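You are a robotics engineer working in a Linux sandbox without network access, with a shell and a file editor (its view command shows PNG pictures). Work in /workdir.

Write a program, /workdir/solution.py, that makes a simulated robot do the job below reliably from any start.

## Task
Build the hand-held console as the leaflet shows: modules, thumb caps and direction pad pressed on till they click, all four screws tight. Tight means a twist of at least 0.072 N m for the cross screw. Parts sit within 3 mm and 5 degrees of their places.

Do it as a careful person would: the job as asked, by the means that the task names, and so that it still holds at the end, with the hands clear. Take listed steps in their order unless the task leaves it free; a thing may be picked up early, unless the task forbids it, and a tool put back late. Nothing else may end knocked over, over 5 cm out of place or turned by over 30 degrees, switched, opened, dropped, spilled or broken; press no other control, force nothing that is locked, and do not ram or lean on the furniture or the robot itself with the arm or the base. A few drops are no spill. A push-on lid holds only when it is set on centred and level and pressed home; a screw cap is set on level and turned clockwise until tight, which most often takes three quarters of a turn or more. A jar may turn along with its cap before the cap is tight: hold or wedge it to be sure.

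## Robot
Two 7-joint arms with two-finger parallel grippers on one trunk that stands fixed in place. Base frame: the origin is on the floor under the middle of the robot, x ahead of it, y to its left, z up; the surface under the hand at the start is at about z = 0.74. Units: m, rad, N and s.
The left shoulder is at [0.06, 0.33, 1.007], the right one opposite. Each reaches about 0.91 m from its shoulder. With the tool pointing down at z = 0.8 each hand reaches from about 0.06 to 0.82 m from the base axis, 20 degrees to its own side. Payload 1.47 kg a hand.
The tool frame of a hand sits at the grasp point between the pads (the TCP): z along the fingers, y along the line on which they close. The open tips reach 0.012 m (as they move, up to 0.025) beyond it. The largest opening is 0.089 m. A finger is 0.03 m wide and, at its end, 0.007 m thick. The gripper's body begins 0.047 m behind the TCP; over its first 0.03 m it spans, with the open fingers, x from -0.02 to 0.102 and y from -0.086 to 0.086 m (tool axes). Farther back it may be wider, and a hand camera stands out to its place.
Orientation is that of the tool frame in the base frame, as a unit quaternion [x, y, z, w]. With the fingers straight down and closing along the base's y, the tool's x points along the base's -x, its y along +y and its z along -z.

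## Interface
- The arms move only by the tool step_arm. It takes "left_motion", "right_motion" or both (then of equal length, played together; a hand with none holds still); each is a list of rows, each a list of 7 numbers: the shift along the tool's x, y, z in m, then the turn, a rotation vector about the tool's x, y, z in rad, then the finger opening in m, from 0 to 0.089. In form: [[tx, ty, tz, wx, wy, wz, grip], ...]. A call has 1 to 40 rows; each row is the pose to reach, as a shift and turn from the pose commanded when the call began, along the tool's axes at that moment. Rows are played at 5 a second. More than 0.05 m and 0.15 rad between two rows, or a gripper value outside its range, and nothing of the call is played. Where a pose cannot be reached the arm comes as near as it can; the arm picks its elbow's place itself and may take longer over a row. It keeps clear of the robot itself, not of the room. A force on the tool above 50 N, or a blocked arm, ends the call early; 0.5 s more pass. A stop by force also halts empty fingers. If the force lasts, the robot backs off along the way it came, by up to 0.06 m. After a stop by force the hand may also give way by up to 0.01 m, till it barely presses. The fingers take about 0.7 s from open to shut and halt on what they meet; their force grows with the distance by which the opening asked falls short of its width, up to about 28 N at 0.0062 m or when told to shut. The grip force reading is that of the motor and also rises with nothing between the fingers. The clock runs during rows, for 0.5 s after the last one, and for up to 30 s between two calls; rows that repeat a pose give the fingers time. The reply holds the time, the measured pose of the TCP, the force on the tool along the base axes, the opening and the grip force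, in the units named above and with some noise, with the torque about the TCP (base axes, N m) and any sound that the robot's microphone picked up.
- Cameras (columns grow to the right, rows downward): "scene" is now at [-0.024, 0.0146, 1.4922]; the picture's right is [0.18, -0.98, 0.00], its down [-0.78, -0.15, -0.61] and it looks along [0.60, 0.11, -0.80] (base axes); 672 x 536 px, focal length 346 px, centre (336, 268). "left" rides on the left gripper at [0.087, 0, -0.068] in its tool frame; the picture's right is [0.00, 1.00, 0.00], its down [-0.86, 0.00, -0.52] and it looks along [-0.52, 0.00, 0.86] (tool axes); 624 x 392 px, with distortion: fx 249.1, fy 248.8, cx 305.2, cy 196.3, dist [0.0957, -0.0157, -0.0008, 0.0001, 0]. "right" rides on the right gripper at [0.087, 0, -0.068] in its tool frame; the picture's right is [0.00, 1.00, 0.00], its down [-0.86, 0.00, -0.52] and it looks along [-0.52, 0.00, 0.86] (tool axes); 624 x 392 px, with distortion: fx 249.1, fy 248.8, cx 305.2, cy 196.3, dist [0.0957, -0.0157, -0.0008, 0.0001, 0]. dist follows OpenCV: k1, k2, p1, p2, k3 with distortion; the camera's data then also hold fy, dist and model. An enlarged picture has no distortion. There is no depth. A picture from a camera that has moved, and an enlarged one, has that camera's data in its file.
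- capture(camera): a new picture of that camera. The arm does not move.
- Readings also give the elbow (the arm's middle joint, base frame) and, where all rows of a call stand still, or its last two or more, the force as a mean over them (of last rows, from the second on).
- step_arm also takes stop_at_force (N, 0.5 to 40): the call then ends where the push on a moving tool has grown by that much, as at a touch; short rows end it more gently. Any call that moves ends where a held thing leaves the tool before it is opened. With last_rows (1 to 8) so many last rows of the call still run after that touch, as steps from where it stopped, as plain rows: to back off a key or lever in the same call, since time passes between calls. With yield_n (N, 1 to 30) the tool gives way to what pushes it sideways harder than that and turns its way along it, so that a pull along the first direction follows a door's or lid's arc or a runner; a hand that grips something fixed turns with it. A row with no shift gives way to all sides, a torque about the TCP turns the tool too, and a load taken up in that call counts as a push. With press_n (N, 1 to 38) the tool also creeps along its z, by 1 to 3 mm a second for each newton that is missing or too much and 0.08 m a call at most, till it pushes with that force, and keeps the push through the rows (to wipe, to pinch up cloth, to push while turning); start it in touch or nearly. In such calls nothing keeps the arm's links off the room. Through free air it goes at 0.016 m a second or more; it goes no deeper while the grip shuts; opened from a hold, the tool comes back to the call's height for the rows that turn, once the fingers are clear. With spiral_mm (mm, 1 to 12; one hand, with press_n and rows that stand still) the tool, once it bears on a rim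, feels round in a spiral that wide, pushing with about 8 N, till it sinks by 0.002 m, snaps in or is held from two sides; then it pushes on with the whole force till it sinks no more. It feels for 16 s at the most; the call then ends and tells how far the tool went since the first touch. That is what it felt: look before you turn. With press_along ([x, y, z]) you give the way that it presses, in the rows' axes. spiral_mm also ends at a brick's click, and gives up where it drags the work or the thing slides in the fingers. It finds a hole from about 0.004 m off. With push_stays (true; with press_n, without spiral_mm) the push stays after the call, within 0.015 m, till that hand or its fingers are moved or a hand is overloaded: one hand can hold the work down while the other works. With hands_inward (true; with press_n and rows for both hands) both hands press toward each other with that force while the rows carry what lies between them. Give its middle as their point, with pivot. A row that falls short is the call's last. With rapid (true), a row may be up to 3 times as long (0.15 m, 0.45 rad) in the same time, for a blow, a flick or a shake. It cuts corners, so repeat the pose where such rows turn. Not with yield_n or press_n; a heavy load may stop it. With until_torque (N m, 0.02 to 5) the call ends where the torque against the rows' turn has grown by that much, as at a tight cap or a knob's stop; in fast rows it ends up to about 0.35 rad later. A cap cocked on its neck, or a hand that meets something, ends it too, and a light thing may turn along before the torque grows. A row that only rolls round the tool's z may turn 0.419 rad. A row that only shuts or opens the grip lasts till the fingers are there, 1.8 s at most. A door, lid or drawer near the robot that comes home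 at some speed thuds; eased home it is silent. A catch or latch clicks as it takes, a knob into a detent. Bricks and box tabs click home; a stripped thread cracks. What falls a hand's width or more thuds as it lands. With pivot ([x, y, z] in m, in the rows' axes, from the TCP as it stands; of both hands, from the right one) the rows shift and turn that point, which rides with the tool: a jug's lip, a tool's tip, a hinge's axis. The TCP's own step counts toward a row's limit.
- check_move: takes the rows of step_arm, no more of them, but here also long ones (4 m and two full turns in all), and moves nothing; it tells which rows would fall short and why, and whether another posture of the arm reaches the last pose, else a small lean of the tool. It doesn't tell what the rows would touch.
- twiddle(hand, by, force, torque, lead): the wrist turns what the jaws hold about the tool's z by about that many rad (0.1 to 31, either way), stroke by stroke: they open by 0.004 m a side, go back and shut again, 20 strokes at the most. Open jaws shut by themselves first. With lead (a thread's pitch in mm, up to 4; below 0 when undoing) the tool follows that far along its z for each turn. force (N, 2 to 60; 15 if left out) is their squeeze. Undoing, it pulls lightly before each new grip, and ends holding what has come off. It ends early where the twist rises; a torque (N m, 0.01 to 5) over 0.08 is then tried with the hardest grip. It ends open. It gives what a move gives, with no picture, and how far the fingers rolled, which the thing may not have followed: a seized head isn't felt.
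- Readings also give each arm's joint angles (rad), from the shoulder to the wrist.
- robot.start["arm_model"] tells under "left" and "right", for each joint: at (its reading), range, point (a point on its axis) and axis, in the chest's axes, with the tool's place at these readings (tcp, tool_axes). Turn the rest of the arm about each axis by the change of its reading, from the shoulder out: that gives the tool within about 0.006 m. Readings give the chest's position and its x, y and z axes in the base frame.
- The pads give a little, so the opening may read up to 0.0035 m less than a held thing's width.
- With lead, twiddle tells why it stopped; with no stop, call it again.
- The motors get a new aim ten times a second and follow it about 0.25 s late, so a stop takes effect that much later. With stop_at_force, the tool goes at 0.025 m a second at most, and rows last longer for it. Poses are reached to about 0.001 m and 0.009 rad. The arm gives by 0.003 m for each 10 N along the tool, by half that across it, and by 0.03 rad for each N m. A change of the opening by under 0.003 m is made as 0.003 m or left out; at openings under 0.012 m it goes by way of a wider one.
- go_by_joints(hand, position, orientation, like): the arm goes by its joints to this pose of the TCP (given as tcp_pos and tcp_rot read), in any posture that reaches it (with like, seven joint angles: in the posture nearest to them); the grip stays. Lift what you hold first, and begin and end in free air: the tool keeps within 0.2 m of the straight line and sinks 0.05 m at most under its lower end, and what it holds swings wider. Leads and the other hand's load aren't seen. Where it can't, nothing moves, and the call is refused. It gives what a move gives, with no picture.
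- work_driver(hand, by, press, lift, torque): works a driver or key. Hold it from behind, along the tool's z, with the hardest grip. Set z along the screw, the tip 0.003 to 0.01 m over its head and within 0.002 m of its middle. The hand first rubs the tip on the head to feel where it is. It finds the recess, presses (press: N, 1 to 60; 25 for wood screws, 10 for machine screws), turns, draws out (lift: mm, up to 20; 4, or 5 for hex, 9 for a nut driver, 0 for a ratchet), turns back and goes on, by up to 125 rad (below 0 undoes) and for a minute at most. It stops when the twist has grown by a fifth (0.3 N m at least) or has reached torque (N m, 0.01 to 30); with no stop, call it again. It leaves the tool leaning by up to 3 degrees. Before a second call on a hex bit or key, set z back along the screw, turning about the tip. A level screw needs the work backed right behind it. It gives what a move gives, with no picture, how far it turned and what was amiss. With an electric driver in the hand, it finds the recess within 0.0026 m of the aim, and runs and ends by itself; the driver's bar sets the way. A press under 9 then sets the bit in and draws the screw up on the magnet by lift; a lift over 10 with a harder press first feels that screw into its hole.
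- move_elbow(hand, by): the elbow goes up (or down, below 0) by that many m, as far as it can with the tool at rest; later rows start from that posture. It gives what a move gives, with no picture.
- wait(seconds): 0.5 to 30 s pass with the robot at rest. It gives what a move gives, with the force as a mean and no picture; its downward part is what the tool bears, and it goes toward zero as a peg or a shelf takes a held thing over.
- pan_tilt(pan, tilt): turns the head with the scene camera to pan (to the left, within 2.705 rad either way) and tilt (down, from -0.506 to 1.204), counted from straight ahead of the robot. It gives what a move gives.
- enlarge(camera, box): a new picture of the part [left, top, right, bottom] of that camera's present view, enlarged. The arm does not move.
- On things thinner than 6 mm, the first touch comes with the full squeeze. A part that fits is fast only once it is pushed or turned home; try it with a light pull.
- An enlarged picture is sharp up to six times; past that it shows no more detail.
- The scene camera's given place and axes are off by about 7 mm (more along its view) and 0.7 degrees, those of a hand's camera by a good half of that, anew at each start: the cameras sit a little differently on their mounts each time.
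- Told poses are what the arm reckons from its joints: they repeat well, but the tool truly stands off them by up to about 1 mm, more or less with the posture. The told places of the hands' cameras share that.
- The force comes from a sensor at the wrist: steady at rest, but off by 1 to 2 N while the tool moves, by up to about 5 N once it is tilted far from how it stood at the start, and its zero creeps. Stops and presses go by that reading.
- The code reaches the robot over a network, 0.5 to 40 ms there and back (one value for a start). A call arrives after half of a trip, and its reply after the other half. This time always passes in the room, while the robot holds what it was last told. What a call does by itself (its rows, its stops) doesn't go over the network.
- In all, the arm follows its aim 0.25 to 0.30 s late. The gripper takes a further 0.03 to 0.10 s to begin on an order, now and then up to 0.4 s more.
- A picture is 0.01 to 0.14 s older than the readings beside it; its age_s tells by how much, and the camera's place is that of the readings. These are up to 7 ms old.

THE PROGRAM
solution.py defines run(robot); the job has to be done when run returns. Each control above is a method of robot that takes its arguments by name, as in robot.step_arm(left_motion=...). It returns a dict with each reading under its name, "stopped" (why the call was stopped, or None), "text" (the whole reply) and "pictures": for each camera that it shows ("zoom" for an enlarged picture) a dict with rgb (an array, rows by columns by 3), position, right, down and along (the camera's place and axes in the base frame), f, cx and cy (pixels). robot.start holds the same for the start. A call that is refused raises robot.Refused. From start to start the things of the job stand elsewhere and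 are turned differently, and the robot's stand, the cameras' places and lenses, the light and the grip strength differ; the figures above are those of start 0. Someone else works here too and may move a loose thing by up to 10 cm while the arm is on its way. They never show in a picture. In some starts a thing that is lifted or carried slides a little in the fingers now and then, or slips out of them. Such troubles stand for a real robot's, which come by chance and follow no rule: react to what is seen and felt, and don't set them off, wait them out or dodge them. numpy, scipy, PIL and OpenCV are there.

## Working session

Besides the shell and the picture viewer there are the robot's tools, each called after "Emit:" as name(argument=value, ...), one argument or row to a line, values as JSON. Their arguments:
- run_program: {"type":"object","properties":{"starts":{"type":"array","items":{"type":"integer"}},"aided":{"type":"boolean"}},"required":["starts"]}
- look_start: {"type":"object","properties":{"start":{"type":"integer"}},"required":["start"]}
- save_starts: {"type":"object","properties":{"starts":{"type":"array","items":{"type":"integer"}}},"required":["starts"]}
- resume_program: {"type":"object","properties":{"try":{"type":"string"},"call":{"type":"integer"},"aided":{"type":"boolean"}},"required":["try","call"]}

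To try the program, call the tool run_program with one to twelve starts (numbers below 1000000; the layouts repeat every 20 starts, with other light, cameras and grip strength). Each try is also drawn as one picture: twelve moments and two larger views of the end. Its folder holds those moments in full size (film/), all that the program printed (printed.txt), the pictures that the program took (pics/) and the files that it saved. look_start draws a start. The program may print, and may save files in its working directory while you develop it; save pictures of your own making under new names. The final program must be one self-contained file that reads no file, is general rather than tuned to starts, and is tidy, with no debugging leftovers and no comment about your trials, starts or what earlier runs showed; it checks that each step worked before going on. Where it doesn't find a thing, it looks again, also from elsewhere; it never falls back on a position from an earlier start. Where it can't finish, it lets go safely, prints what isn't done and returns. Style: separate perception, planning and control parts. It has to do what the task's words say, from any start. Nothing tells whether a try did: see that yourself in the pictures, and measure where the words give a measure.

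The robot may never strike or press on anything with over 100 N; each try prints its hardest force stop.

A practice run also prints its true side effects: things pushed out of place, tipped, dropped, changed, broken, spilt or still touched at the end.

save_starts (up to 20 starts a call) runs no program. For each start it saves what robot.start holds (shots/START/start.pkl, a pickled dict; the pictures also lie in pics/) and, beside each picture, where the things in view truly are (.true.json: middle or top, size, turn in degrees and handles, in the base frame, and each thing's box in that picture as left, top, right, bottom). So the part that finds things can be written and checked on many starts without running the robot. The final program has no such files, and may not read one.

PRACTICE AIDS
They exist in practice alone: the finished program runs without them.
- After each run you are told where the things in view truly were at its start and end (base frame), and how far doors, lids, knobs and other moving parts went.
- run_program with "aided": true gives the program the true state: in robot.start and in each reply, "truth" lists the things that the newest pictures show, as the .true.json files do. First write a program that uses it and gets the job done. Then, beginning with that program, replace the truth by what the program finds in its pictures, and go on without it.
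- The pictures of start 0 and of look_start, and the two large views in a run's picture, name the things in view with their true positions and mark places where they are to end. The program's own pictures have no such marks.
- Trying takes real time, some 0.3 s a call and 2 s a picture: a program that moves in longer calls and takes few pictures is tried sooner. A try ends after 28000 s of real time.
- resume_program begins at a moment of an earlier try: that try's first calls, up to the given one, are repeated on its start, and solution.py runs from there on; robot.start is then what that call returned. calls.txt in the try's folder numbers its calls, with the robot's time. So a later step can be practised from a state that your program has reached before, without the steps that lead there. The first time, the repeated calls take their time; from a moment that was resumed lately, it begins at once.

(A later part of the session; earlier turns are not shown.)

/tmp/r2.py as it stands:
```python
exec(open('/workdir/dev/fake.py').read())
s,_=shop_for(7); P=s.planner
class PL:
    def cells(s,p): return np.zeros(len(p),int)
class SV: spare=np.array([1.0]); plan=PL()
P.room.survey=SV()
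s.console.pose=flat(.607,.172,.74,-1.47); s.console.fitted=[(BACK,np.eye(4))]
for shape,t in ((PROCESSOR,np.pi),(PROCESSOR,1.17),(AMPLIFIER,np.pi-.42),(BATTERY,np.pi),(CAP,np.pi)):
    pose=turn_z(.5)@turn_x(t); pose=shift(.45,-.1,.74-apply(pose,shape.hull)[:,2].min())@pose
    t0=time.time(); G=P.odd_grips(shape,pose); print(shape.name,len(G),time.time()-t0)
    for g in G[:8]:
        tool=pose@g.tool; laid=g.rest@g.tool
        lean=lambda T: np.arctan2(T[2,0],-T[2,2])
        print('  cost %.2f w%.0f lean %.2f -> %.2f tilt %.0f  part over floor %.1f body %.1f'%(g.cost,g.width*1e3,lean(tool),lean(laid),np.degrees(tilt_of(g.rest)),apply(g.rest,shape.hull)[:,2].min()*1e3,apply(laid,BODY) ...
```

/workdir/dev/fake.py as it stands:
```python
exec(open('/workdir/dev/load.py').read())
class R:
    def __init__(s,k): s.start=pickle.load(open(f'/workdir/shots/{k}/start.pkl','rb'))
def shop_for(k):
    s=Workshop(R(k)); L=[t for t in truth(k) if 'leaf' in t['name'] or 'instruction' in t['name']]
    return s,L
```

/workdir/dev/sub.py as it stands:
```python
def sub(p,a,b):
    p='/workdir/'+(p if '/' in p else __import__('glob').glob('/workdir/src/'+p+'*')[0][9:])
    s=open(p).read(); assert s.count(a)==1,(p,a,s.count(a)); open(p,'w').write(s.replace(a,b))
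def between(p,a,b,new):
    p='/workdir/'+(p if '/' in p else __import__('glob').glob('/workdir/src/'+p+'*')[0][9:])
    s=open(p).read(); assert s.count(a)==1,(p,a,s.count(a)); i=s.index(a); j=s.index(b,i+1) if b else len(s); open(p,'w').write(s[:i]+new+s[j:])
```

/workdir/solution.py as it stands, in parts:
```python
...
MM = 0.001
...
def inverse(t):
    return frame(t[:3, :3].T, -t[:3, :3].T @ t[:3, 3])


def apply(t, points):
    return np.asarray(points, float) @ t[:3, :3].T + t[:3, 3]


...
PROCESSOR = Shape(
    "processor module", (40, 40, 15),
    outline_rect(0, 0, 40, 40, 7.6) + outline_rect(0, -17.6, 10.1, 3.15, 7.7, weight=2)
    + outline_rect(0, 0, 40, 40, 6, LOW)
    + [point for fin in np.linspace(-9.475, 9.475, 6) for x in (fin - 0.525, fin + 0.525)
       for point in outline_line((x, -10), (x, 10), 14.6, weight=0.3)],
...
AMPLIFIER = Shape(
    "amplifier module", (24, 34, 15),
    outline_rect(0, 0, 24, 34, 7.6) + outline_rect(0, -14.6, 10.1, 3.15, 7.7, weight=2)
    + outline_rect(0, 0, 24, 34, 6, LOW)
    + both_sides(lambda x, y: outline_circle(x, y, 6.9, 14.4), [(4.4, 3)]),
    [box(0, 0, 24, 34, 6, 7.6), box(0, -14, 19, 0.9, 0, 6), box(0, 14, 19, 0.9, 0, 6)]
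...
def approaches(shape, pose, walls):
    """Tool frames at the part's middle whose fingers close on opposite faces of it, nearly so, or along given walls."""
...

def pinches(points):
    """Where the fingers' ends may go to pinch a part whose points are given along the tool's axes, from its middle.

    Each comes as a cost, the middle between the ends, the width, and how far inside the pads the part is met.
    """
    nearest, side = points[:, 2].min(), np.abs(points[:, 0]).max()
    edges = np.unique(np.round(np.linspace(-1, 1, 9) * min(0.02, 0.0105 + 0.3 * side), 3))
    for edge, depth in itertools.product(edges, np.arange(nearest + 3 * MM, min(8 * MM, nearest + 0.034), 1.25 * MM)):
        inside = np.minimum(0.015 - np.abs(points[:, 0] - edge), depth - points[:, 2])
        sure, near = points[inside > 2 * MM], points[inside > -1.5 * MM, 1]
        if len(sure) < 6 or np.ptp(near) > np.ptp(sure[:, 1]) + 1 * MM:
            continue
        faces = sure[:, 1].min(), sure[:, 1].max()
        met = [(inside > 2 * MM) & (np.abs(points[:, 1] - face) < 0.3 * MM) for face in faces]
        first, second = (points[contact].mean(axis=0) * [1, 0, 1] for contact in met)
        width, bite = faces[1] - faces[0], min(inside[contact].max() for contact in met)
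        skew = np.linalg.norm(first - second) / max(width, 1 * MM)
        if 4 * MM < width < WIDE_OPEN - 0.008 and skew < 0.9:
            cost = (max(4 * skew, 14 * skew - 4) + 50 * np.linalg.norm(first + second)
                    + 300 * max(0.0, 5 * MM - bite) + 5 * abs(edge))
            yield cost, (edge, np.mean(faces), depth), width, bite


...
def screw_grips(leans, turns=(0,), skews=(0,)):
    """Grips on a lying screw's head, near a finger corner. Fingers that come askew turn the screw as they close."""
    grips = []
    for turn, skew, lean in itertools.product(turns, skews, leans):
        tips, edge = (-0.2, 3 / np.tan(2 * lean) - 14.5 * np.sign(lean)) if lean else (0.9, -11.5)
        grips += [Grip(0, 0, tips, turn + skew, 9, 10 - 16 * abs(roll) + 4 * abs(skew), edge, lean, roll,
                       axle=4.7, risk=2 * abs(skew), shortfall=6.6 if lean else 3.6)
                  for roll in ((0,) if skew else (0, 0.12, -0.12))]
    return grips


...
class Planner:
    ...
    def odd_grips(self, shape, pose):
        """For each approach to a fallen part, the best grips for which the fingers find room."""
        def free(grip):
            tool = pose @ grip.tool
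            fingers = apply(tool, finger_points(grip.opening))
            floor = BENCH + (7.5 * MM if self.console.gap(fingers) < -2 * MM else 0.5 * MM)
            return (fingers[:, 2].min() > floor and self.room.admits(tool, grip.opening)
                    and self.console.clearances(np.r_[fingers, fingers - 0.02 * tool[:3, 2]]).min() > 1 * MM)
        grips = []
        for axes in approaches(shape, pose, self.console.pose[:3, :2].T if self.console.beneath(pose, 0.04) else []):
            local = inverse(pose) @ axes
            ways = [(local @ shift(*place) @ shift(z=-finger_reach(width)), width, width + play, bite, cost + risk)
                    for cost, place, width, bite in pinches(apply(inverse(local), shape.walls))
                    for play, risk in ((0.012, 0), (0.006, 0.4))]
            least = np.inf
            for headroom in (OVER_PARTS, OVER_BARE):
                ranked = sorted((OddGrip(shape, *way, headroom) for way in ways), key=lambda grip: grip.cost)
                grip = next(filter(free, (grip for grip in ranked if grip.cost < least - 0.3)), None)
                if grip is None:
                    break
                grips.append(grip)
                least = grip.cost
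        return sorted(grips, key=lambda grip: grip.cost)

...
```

```bash
cd /workdir; grep -v "^  #" runs/085_start53/log.txt | sed -n '/OVERTURN/,$p' | grep -v "head \|use\|glance\|open_bench\|note_taken" | cut -c1-170
```

```text
OVERTURN 4 way 1.54 left w40 gcost 0.80  to (496.0 52.0 740.0 yaw 60.0 tilt 0.0)
> relay processor module way 1.54 left w40 gcost 0.80  to (496.0 52.0 740.0 yaw 60.0 tilt 0.0) [60s]
> pick processor module way 1.54 left w40 gcost 0.80  to (496.0 52.0 740.0 yaw 60.0 tilt 0.0) [60s]
    track processor module [401, 402] (532.9 -37.4 740.2 yaw 58.9 tilt 0.0) q1.00 s287  moved [-2.39  1.74  1.57 -0.05 -0.73 -4.24]
    settle_fit processor module [401, 402, 405] (533.0 -37.2 740.5 yaw 59.0 tilt 0.3) q0.95 s414  moved [ 0.21 -0.03  0.29 -2.36 -3.27  0.43]
    settle_fit processor module [405] (532.9 -37.4 740.5 yaw 59.0 tilt 0.2) q0.87 s129  moved [-0.19 -0.06 -0.08  0.69  1.23 -0.24]
> put_down left (496.0 52.0 740.0 yaw 60.0 tilt 0.0) [70s]
    held_fit processor module [416] (492.2 45.9 830.4 yaw 71.9 tilt 91.3) q0.82 s122  moved [ 0.07 -0.06  0.07  5.25 -6.08  1.68]
CHECKPOINT over call 422
TASK 6 fit the processor module
> install processor module [81s]
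> bring processor module [81s]
> fetch processor module [81s]
> find processor module [81s]
> inspect_fallen processor module (492.4 45.1 773.7 yaw 51.5 tilt 91.6)  [81s]
> inspect_rolled processor module (492.4 45.1 773.7 yaw 51.5 tilt 91.6)  [81s]
> look_round processor module   [81s]
    recognise_tumbled processor module [426, 427, 429, 430, 432, 433] (510.4 62.9 754.8 yaw -124.1 tilt 179.1) q0.74 s607 rating 0.74 moved 
> inspect_tumbled processor module   [99s]
> look_round processor module   [99s]
    recognise_tumbled processor module [435, 436, 438, 439, 441, 442] (510.4 62.7 755.7 yaw 145.9 tilt 178.9) q0.90 s564 rating 0.90 moved 
> way_up processor module [116s]
> to_seat way inf 
> look_over_bench [116s]
> to_relay way 12.72 left w40 gcost 11.89 odd tilt 61 rest 78 to (472.0 -28.0 740.0 yaw -60.0 tilt 0.0)
> relay processor module way 12.72 left w40 gcost 11.89 odd tilt 61 rest 78 to (472.0 -28.0 740.0 yaw -60.0 tilt 0.0) [131s]
> pick processor module way 12.72 left w40 gcost 11.89 odd tilt 61 rest 78 to (472.0 -28.0 740.0 yaw -60.0 tilt 0.0) [131s]
    settle_fit processor module [460] (511.0 62.9 755.9 yaw 145.8 tilt 179.5) q1.00 s122  moved [-0.4   0.49 -0.22  8.53 -4.14  1.42]
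    settle_fit processor module [460, 464] (510.9 62.8 755.6 yaw 145.8 tilt 179.9) q0.95 s248  moved [-0.02 -0.2   0.31  7.52 -2.46 -0.16]
    settle_fit processor module [464] (510.9 62.7 755.7 yaw 145.8 tilt 179.6) q0.92 s129  moved [-0.05 -0.05 -0.12 -5.73  0.09  0.91]
> put_down left (472.0 -28.0 740.0 yaw -60.0 tilt 0.0) [144s]
  REFUSED go_by_joints it found no way there; nothing moved
    held_fit processor module [475] (478.9 -24.1 826.8 yaw -60.2 tilt 79.4) q0.83 s85  moved [ 0.08  0.15 -0.82  5.92 20.32 -1.43]
> find processor module [155s]
> inspect_fallen processor module (478.2 -24.4 767.5 yaw -60.1 tilt 78.2)  [155s]
> inspect_rolled processor module (478.2 -24.4 767.5 yaw -60.1 tilt 78.2)  [155s]
> look_round processor module   [155s]
    recognise_tumbled processor module [484, 485, 487, 488, 490, 491] (445.2 -37.5 755.1 yaw -150.0 tilt 179.2) q0.77 s630 rating 0.77 moved 
> inspect_tumbled processor module   [174s]
> look_round processor module   [174s]
    recognise_tumbled processor module [493, 494, 496, 497, 499, 500] (444.9 -37.8 754.8 yaw -59.9 tilt 178.6) q0.74 s431 rating 0.74 moved 
> way_up processor module [192s]
> to_seat way inf 
> look_over_bench [192s]
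> to_relay way 11.45 left w35 gcost 10.52 odd tilt 61 rest 73 to (512.0 -28.0 740.0 yaw 150.0 tilt 0.0)
> relay processor module way 11.45 left w35 gcost 10.52 odd tilt 61 rest 73 to (512.0 -28.0 740.0 yaw 150.0 tilt 0.0) [207s]
> pick processor module way 11.45 left w35 gcost 10.52 odd tilt 61 rest 73 to (512.0 -28.0 740.0 yaw 150.0 tilt 0.0) [207s]
    settle_fit processor module [520] (445.6 -37.4 756.1 yaw -60.0 tilt 179.5) q0.98 s120  moved [ -0.05  -0.8   -1.24 -16.2    0.82   0.83]
    settle_fit processor module [520, 524] (445.5 -37.4 756.0 yaw -59.9 tilt 179.2) q0.95 s250  moved [ 0.01  0.03  0.08  6.07  0.28 -0.45]
    settle_fit processor module [524] (445.5 -37.5 755.9 yaw -59.9 tilt 179.1) q0.95 s133  moved [ 0.01  0.03  0.06  0.91 -0.01 -0.43]
setback: the fingers did not close on the processor module
> take_stock [217s]
> clear_hands [217s]
> find_console [218s]
    track back shell [534, 535] (336.0 -74.8 740.0 yaw -90.3 tilt 0.1) q0.77 s302  moved [-0.53 -2.28  2.1  -1.26  0.01 -4.92]
> install processor module [221s]
> bring processor module [221s]
> fetch processor module [221s]
> find processor module [221s]
> inspect_fallen processor module (444.9 -37.8 754.8 yaw -59.9 tilt 178.6)  [221s]
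> inspect_rolled processor module (444.9 -37.8 754.8 yaw -59.9 tilt 178.6)  [221s]
> look_round processor module   [221s]
    recognise_tumbled processor module [538, 539, 541, 542, 544, 545] (428.7 -37.8 755.0 yaw 69.7 tilt 179.0) q0.93 s725 rating 0.93 moved 
> inspect_tumbled processor module   [238s]
> look_round processor module   [238s]
    recognise_tumbled processor module [547, 548, 550, 551, 553, 554] (428.7 -37.9 755.3 yaw 159.6 tilt 179.0) q0.89 s536 rating 0.89 moved 
> way_up processor module [255s]
> to_seat way inf 
> look_over_bench [255s]
> to_relay way 12.11 left w35 gcost 11.14 odd tilt 61 rest 74 to (512.0 -28.0 740.0 yaw -30.0 tilt 0.0)
> relay processor module way 12.11 left w35 gcost 11.14 odd tilt 61 rest 74 to (512.0 -28.0 740.0 yaw -30.0 tilt 0.0) [269s]
> pick processor module way 12.11 left w35 gcost 11.14 odd tilt 61 rest 74 to (512.0 -28.0 740.0 yaw -30.0 tilt 0.0) [269s]
    settle_fit processor module [573] (428.5 -37.6 755.8 yaw 159.6 tilt 179.5) q1.00 s122  moved [  0.27   0.22  -0.49  -8.66 -16.32  -0.41]
    settle_fit processor module [573, 577] (428.5 -37.8 755.4 yaw 159.7 tilt 179.7) q0.91 s239  moved [-0.07 -0.19  0.33 12.98 -3.47 -1.29]
    settle_fit processor module [577] (428.6 -37.9 755.5 yaw 159.7 tilt 179.8) q0.91 s127  moved [-0.13 -0.13 -0.06 -6.82  0.42  0.07]
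setback: the fingers did not close on the processor module
> take_stock [278s]
> clear_hands [278s]
> find_console [279s]
    track back shell [588, 589] (336.2 -74.7 740.1 yaw -90.3 tilt 0.1) q0.93 s286  moved [-0.1   0.2   0.17 -0.99  0.88  0.21]
> install processor module [283s]
> bring processor module [283s]
> fetch processor module [283s]
> find processor module [283s]
> inspect_fallen processor module (428.7 -37.9 755.3 yaw 159.6 tilt 179.0)  [283s]
> inspect_rolled processor module (428.7 -37.9 755.3 yaw 159.6 tilt 179.0)  [283s]
> look_round processor module   [283s]
    recognise_tumbled processor module [592, 593, 595, 596, 598, 599] (422.0 -44.6 755.0 yaw -139.3 tilt 179.4) q0.89 s720 rating 0.89 moved 
> inspect_tumbled processor module   [300s]
> look_round processor module   [300s]
    recognise_tumbled processor module [601, 602, 604, 605, 607, 608] (421.9 -44.3 755.5 yaw -139.1 tilt 179.2) q0.82 s502 rating 0.82 moved 
> way_up processor module [318s]
> to_seat way inf 
> look_over_bench [318s]
> to_relay way 11.68 left w40 gcost 10.79 odd tilt 61 rest 75 to (480.0 -52.0 740.0 yaw -120.0 tilt 0.0)
> relay processor module way 11.68 left w40 gcost 10.79 odd tilt 61 rest 75 to (480.0 -52.0 740.0 yaw -120.0 tilt 0.0) [333s]
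> pick processor module way 11.68 left w40 gcost 10.79 odd tilt 61 rest 75 to (480.0 -52.0 740.0 yaw -120.0 tilt 0.0) [333s]
    settle_fit processor module [628] (422.3 -44.4 755.7 yaw -139.3 tilt 179.5) q0.92 s129  moved [-0.29 -0.29 -0.23 -4.76  3.18  3.04]
    settle_fit processor module [628, 632] (422.0 -44.7 754.6 yaw -139.1 tilt 179.4) q0.74 s207  moved [ 0.46 -0.06  1.13  7.11 16.71 -2.78]
    settle_fit processor module [632] (422.3 -44.8 755.6 yaw -139.2 tilt 179.7) q0.90 s126  moved [-0.14 -0.34 -1.03 -1.48 -8.41  0.98]
> put_down left (480.0 -52.0 740.0 yaw -120.0 tilt 0.0) [344s]
  REFUSED go_by_joints it found no way there; nothing moved
setback: the arm finds no way there
> take_stock [348s]
> clear_hands [348s]
> lay_aside left [348s]
> put_down left (488.0 20.0 740.0 yaw -120.0 tilt 0.0) [353s]
  REFUSED go_by_joints it found no way there; nothing moved
    held_fit processor module [656] (491.1 26.6 825.2 yaw -119.0 tilt 74.0) q0.75 s96  moved [  1.58  -0.93  -0.43 -11.99 -18.38 -17.11]
> find_console [369s]
    track back shell [666, 667] (336.2 -74.8 740.2 yaw -90.3 tilt 0.1) q0.91 s277  moved [ 0.13 -0.    0.04 -1.26  0.36 -0.26]
> install processor module [371s]
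> bring processor module [371s]
> fetch processor module [371s]
> find processor module [371s]
> inspect_fallen processor module (491.6 26.3 763.3 yaw -120.0 tilt 75.0)  [371s]
> inspect_rolled processor module (491.6 26.3 763.3 yaw -120.0 tilt 75.0)  [371s]
> look_round processor module   [371s]
    recognise_tumbled processor module [670, 671, 673, 674, 676, 677] (497.3 38.5 739.9 yaw -30.4 tilt 0.3) q0.93 s761 rating 0.93 moved 
> inspect_tumbled processor module   [389s]
> look_round processor module   [389s]
    recognise_tumbled processor module [680, 681, 683, 684, 686, 687] (497.3 38.3 740.2 yaw -30.4 tilt 0.2) q0.96 s672 rating 0.96 moved 
> way_up processor module [407s]
> inspect_tumbled processor module   [407s]
> look_round processor module   [407s]
    recognise_tumbled processor module [690, 691, 693, 694, 696, 697] (497.2 38.5 740.4 yaw -30.5 tilt 0.1) q0.96 s636 rating 0.96 moved 
> to_seat way 0.07 left w20 gcost 0.00  to (340.3 -51.1 756.0 yaw -90.3 tilt 0.1)
> pick processor module way 0.07 left w20 gcost 0.00  to (340.3 -51.1 756.0 yaw -90.3 tilt 0.1) [426s]
    track processor module [700, 701] (497.3 38.3 740.1 yaw -30.4 tilt 0.1) q0.99 s284  moved [ 0.15 -0.19 -0.29 -1.47  1.72  1.09]
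    settle_fit processor module [700, 701, 705] (497.2 38.3 740.2 yaw -30.4 tilt 0.3) q0.74 s295  moved [-0.   -0.01  0.03 -2.17  0.72  0.34]
    settle_fit processor module [705] (497.2 38.5 740.3 yaw -30.2 tilt 0.3) q0.10 s11  moved [-0.1   0.16  0.08 -0.41  0.62  3.68]
setback: the processor module is no longer where it was
> take_stock [433s]
> clear_hands [433s]
> find_console [434s]
    track back shell [711, 712] (335.8 -74.6 740.1 yaw -90.3 tilt 0.1) q0.93 s285  moved [-0.18 -0.37 -0.04 -1.18  0.35 -0.07]
> install processor module [436s]
> bring processor module [436s]
> fetch processor module [436s]
> find processor module [436s]
> inspect processor module (497.2 38.5 740.4 yaw -30.5 tilt 0.0)  [436s]
    recognise processor module [715, 716] (466.8 29.6 740.2 yaw -31.7 tilt 0.1) q0.25 s64 rating 0.17 moved 
> look_over_bench [439s]
> find_on_bench processor module [446s]
> candidates processor module [446s]
> inspect processor module (445.8 43.4 739.6 yaw -30.1 tilt 0.4)  [447s]
    recognise processor module [733, 734] (444.6 42.9 740.3 yaw -30.2 tilt 0.1) q0.95 s254 rating 0.95 moved 
    best_turn processor module [735, 736] (444.7 42.9 740.1 yaw -30.2 tilt 0.1) q0.96 s258 rating 0.96 moved [ 0.01  0.01 -0.14 -0.73 -0.86  0.06]
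> way_up processor module [451s]
> inspect_tumbled processor module   [451s]
> look_round processor module   [451s]
> inspect_rolled processor module (444.7 42.9 747.4 yaw 0.0 tilt 0.0)  [454s]
> to_seat way 0.08 left w20 gcost 0.00  to (339.9 -50.9 755.9 yaw -90.3 tilt 0.1)
> pick processor module way 0.08 left w20 gcost 0.00  to (339.9 -50.9 755.9 yaw -90.3 tilt 0.1) [454s]
    track processor module [748, 749] (444.7 42.9 740.4 yaw -30.1 tilt 0.1) q0.98 s283  moved [ 0.05 -0.04  0.32 -0.84  2.32  0.54]
    settle_fit processor module [748, 749, 753] (444.7 42.9 740.5 yaw -30.0 tilt 0.2) q0.99 s398  moved [ 0.04  0.02  0.1  -1.61 -1.19  1.52]
    settle_fit processor module [753] (444.8 43.1 740.5 yaw -30.1 tilt 0.1) q0.98 s115  moved [-0.06  0.18 -0.06  1.72 -0.1  -0.97]
> offer left processor module (-23.7 4.0 15.8 yaw -0.0 tilt 0.0) [462s]
    held_fit processor module [762] (340.5 8.8 806.0 yaw -90.2 tilt 0.1) q0.96 s80  moved [ 0.   -0.09 -0.03  1.92 -0.35 -1.69]
    track main board [763, 764] (339.9 -75.4 753.2 yaw -90.3 tilt 0.3) q0.94 s223  moved [ 0.71  0.04  0.05 -4.27  1.62  0.64]
    settle_fit main board [763, 764] (339.8 -75.4 753.2 yaw -90.3 tilt 0.3) q0.94 s223  moved [-0.   -0.   -0.02 -0.83  0.46 -0.02]
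    held_fit processor module [767] (340.0 -51.5 766.8 yaw -90.6 tilt 0.5) q0.94 s78  moved [ 0.08 -0.02 -0.08 -0.84  0.07  1.79]
    settle_fit main board [763, 764, 768, 769] (339.9 -75.4 752.9 yaw -90.2 tilt 0.3) q0.89 s308  moved [ 0.01  0.08 -0.32  2.02  2.62  1.27]
> lower left processor module (339.9 -51.9 788.3 yaw -90.3 tilt 179.8) [469s]
    track main board [785, 786, 788, 789] (339.9 -76.0 753.1 yaw -91.0 tilt 0.4) q0.78 s207  moved [  0.68  -0.08   0.22  -5.84  -2.79 -13.65]
    seated_fit processor module [785, 786, 788, 789] (340.2 -51.9 756.3 yaw -91.0 tilt 0.1) q0.95 s546  moved [-0.42 -0.04  0.5   5.47  1.07  0.13]
CHECKPOINT 6 call 789
DONE
```

```bash
cd /workdir && python3 - <<'EOF'
exec(open('dev/sub.py').read())
sub('e_','def pinches(points):','def pinches(points, frail):')
sub('e_','''    Each comes as a cost, the middle between the ends, the width, and how far inside the pads the part is met.
''','''    Each comes as a cost, the middle between the ends, the width, and how far inside the pads the part is met.
    The `frail` points, which lie on pins, give a poor hold.
''')
sub('e_','''                    + 300 * max(0.0, 5 * MM - bite) + 5 * abs(edge))''','''                    + 300 * max(0.0, 5 * MM - bite) + 5 * abs(edge) + 2 * sum(frail[contact].all() for contact in met))''')
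sub('e_','''        grips = []
        for axes in approaches(''','''        grips, frail = [], (shape in (AMPLIFIER, PROCESSOR)) & (shape.walls[:, 2] < 5.9 * MM)
        for axes in approaches(''')
sub('e_','pinches(apply(inverse(local), shape.walls))','pinches(apply(inverse(local), shape.walls), frail)')
EOF
./mk && python3 /tmp/r2.py | cut -c1-150 | awk 'NR<=5 || /module|battery|cap/ || (NR>=20 && NR<=22)'; python3 dev/lint.py; awk 'length>120' solution.py; rm -rf src_086; cp -r src src_086; cp solution.py dev/final_086.py
```

```text
processor module 72 2.774341583251953
  cost 9.60 w40 lean 1.07 -> -0.81 tilt 72  part over floor 17.4 body 12.5 tips in part [-11.   0.   1.] up [-0.95  0.    0.3 ] pick body 12 strain [1
  cost 9.60 w40 lean 1.07 -> -0.81 tilt 72  part over floor 17.4 body 12.5 tips in part [11. -0.  1.] up [ 0.95 -0.    0.3 ] pick body 12 strain [0.6,
  cost 9.60 w40 lean 1.07 -> -0.81 tilt 72  part over floor 17.4 body 12.5 tips in part [-0. 11.  2.] up [0.   0.95 0.3 ] pick body 12 strain [inf, 0.
  cost 9.60 w40 lean 1.07 -> -0.81 tilt 72  part over floor 17.4 body 12.5 tips in part [  0. -11.   2.] up [-0.   -0.95  0.3 ] pick body 12 strain [i
processor module 64 4.28056263923645
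amplifier module 87 4.217743396759033
  cost 4.50 w24 lean 1.00 -> -0.54 tilt 68  part over floor 1.8 body 13.8 tips in part [ 0. -8. -5.] up [0.   0.93 0.38] pick body 23 strain [inf, 0.6
  cost 4.64 w24 lean -0.52 -> 1.05 tilt 66  part over floor 4.4 body 14.3 tips in part [-0. -8.  4.] up [0.   0.91 0.41] pick body 17 strain [0.9, 0.2
  cost 4.65 w24 lean 1.07 -> -0.39 tilt 72  part over floor 0.0 body 32.7 tips in part [-0. -8. -2.] up [0.   0.95 0.3 ] pick body 12 strain [inf, 0.7
battery 70 3.1614396572113037
thumb cap 216 5.453598976135254
unused def run 3074
```

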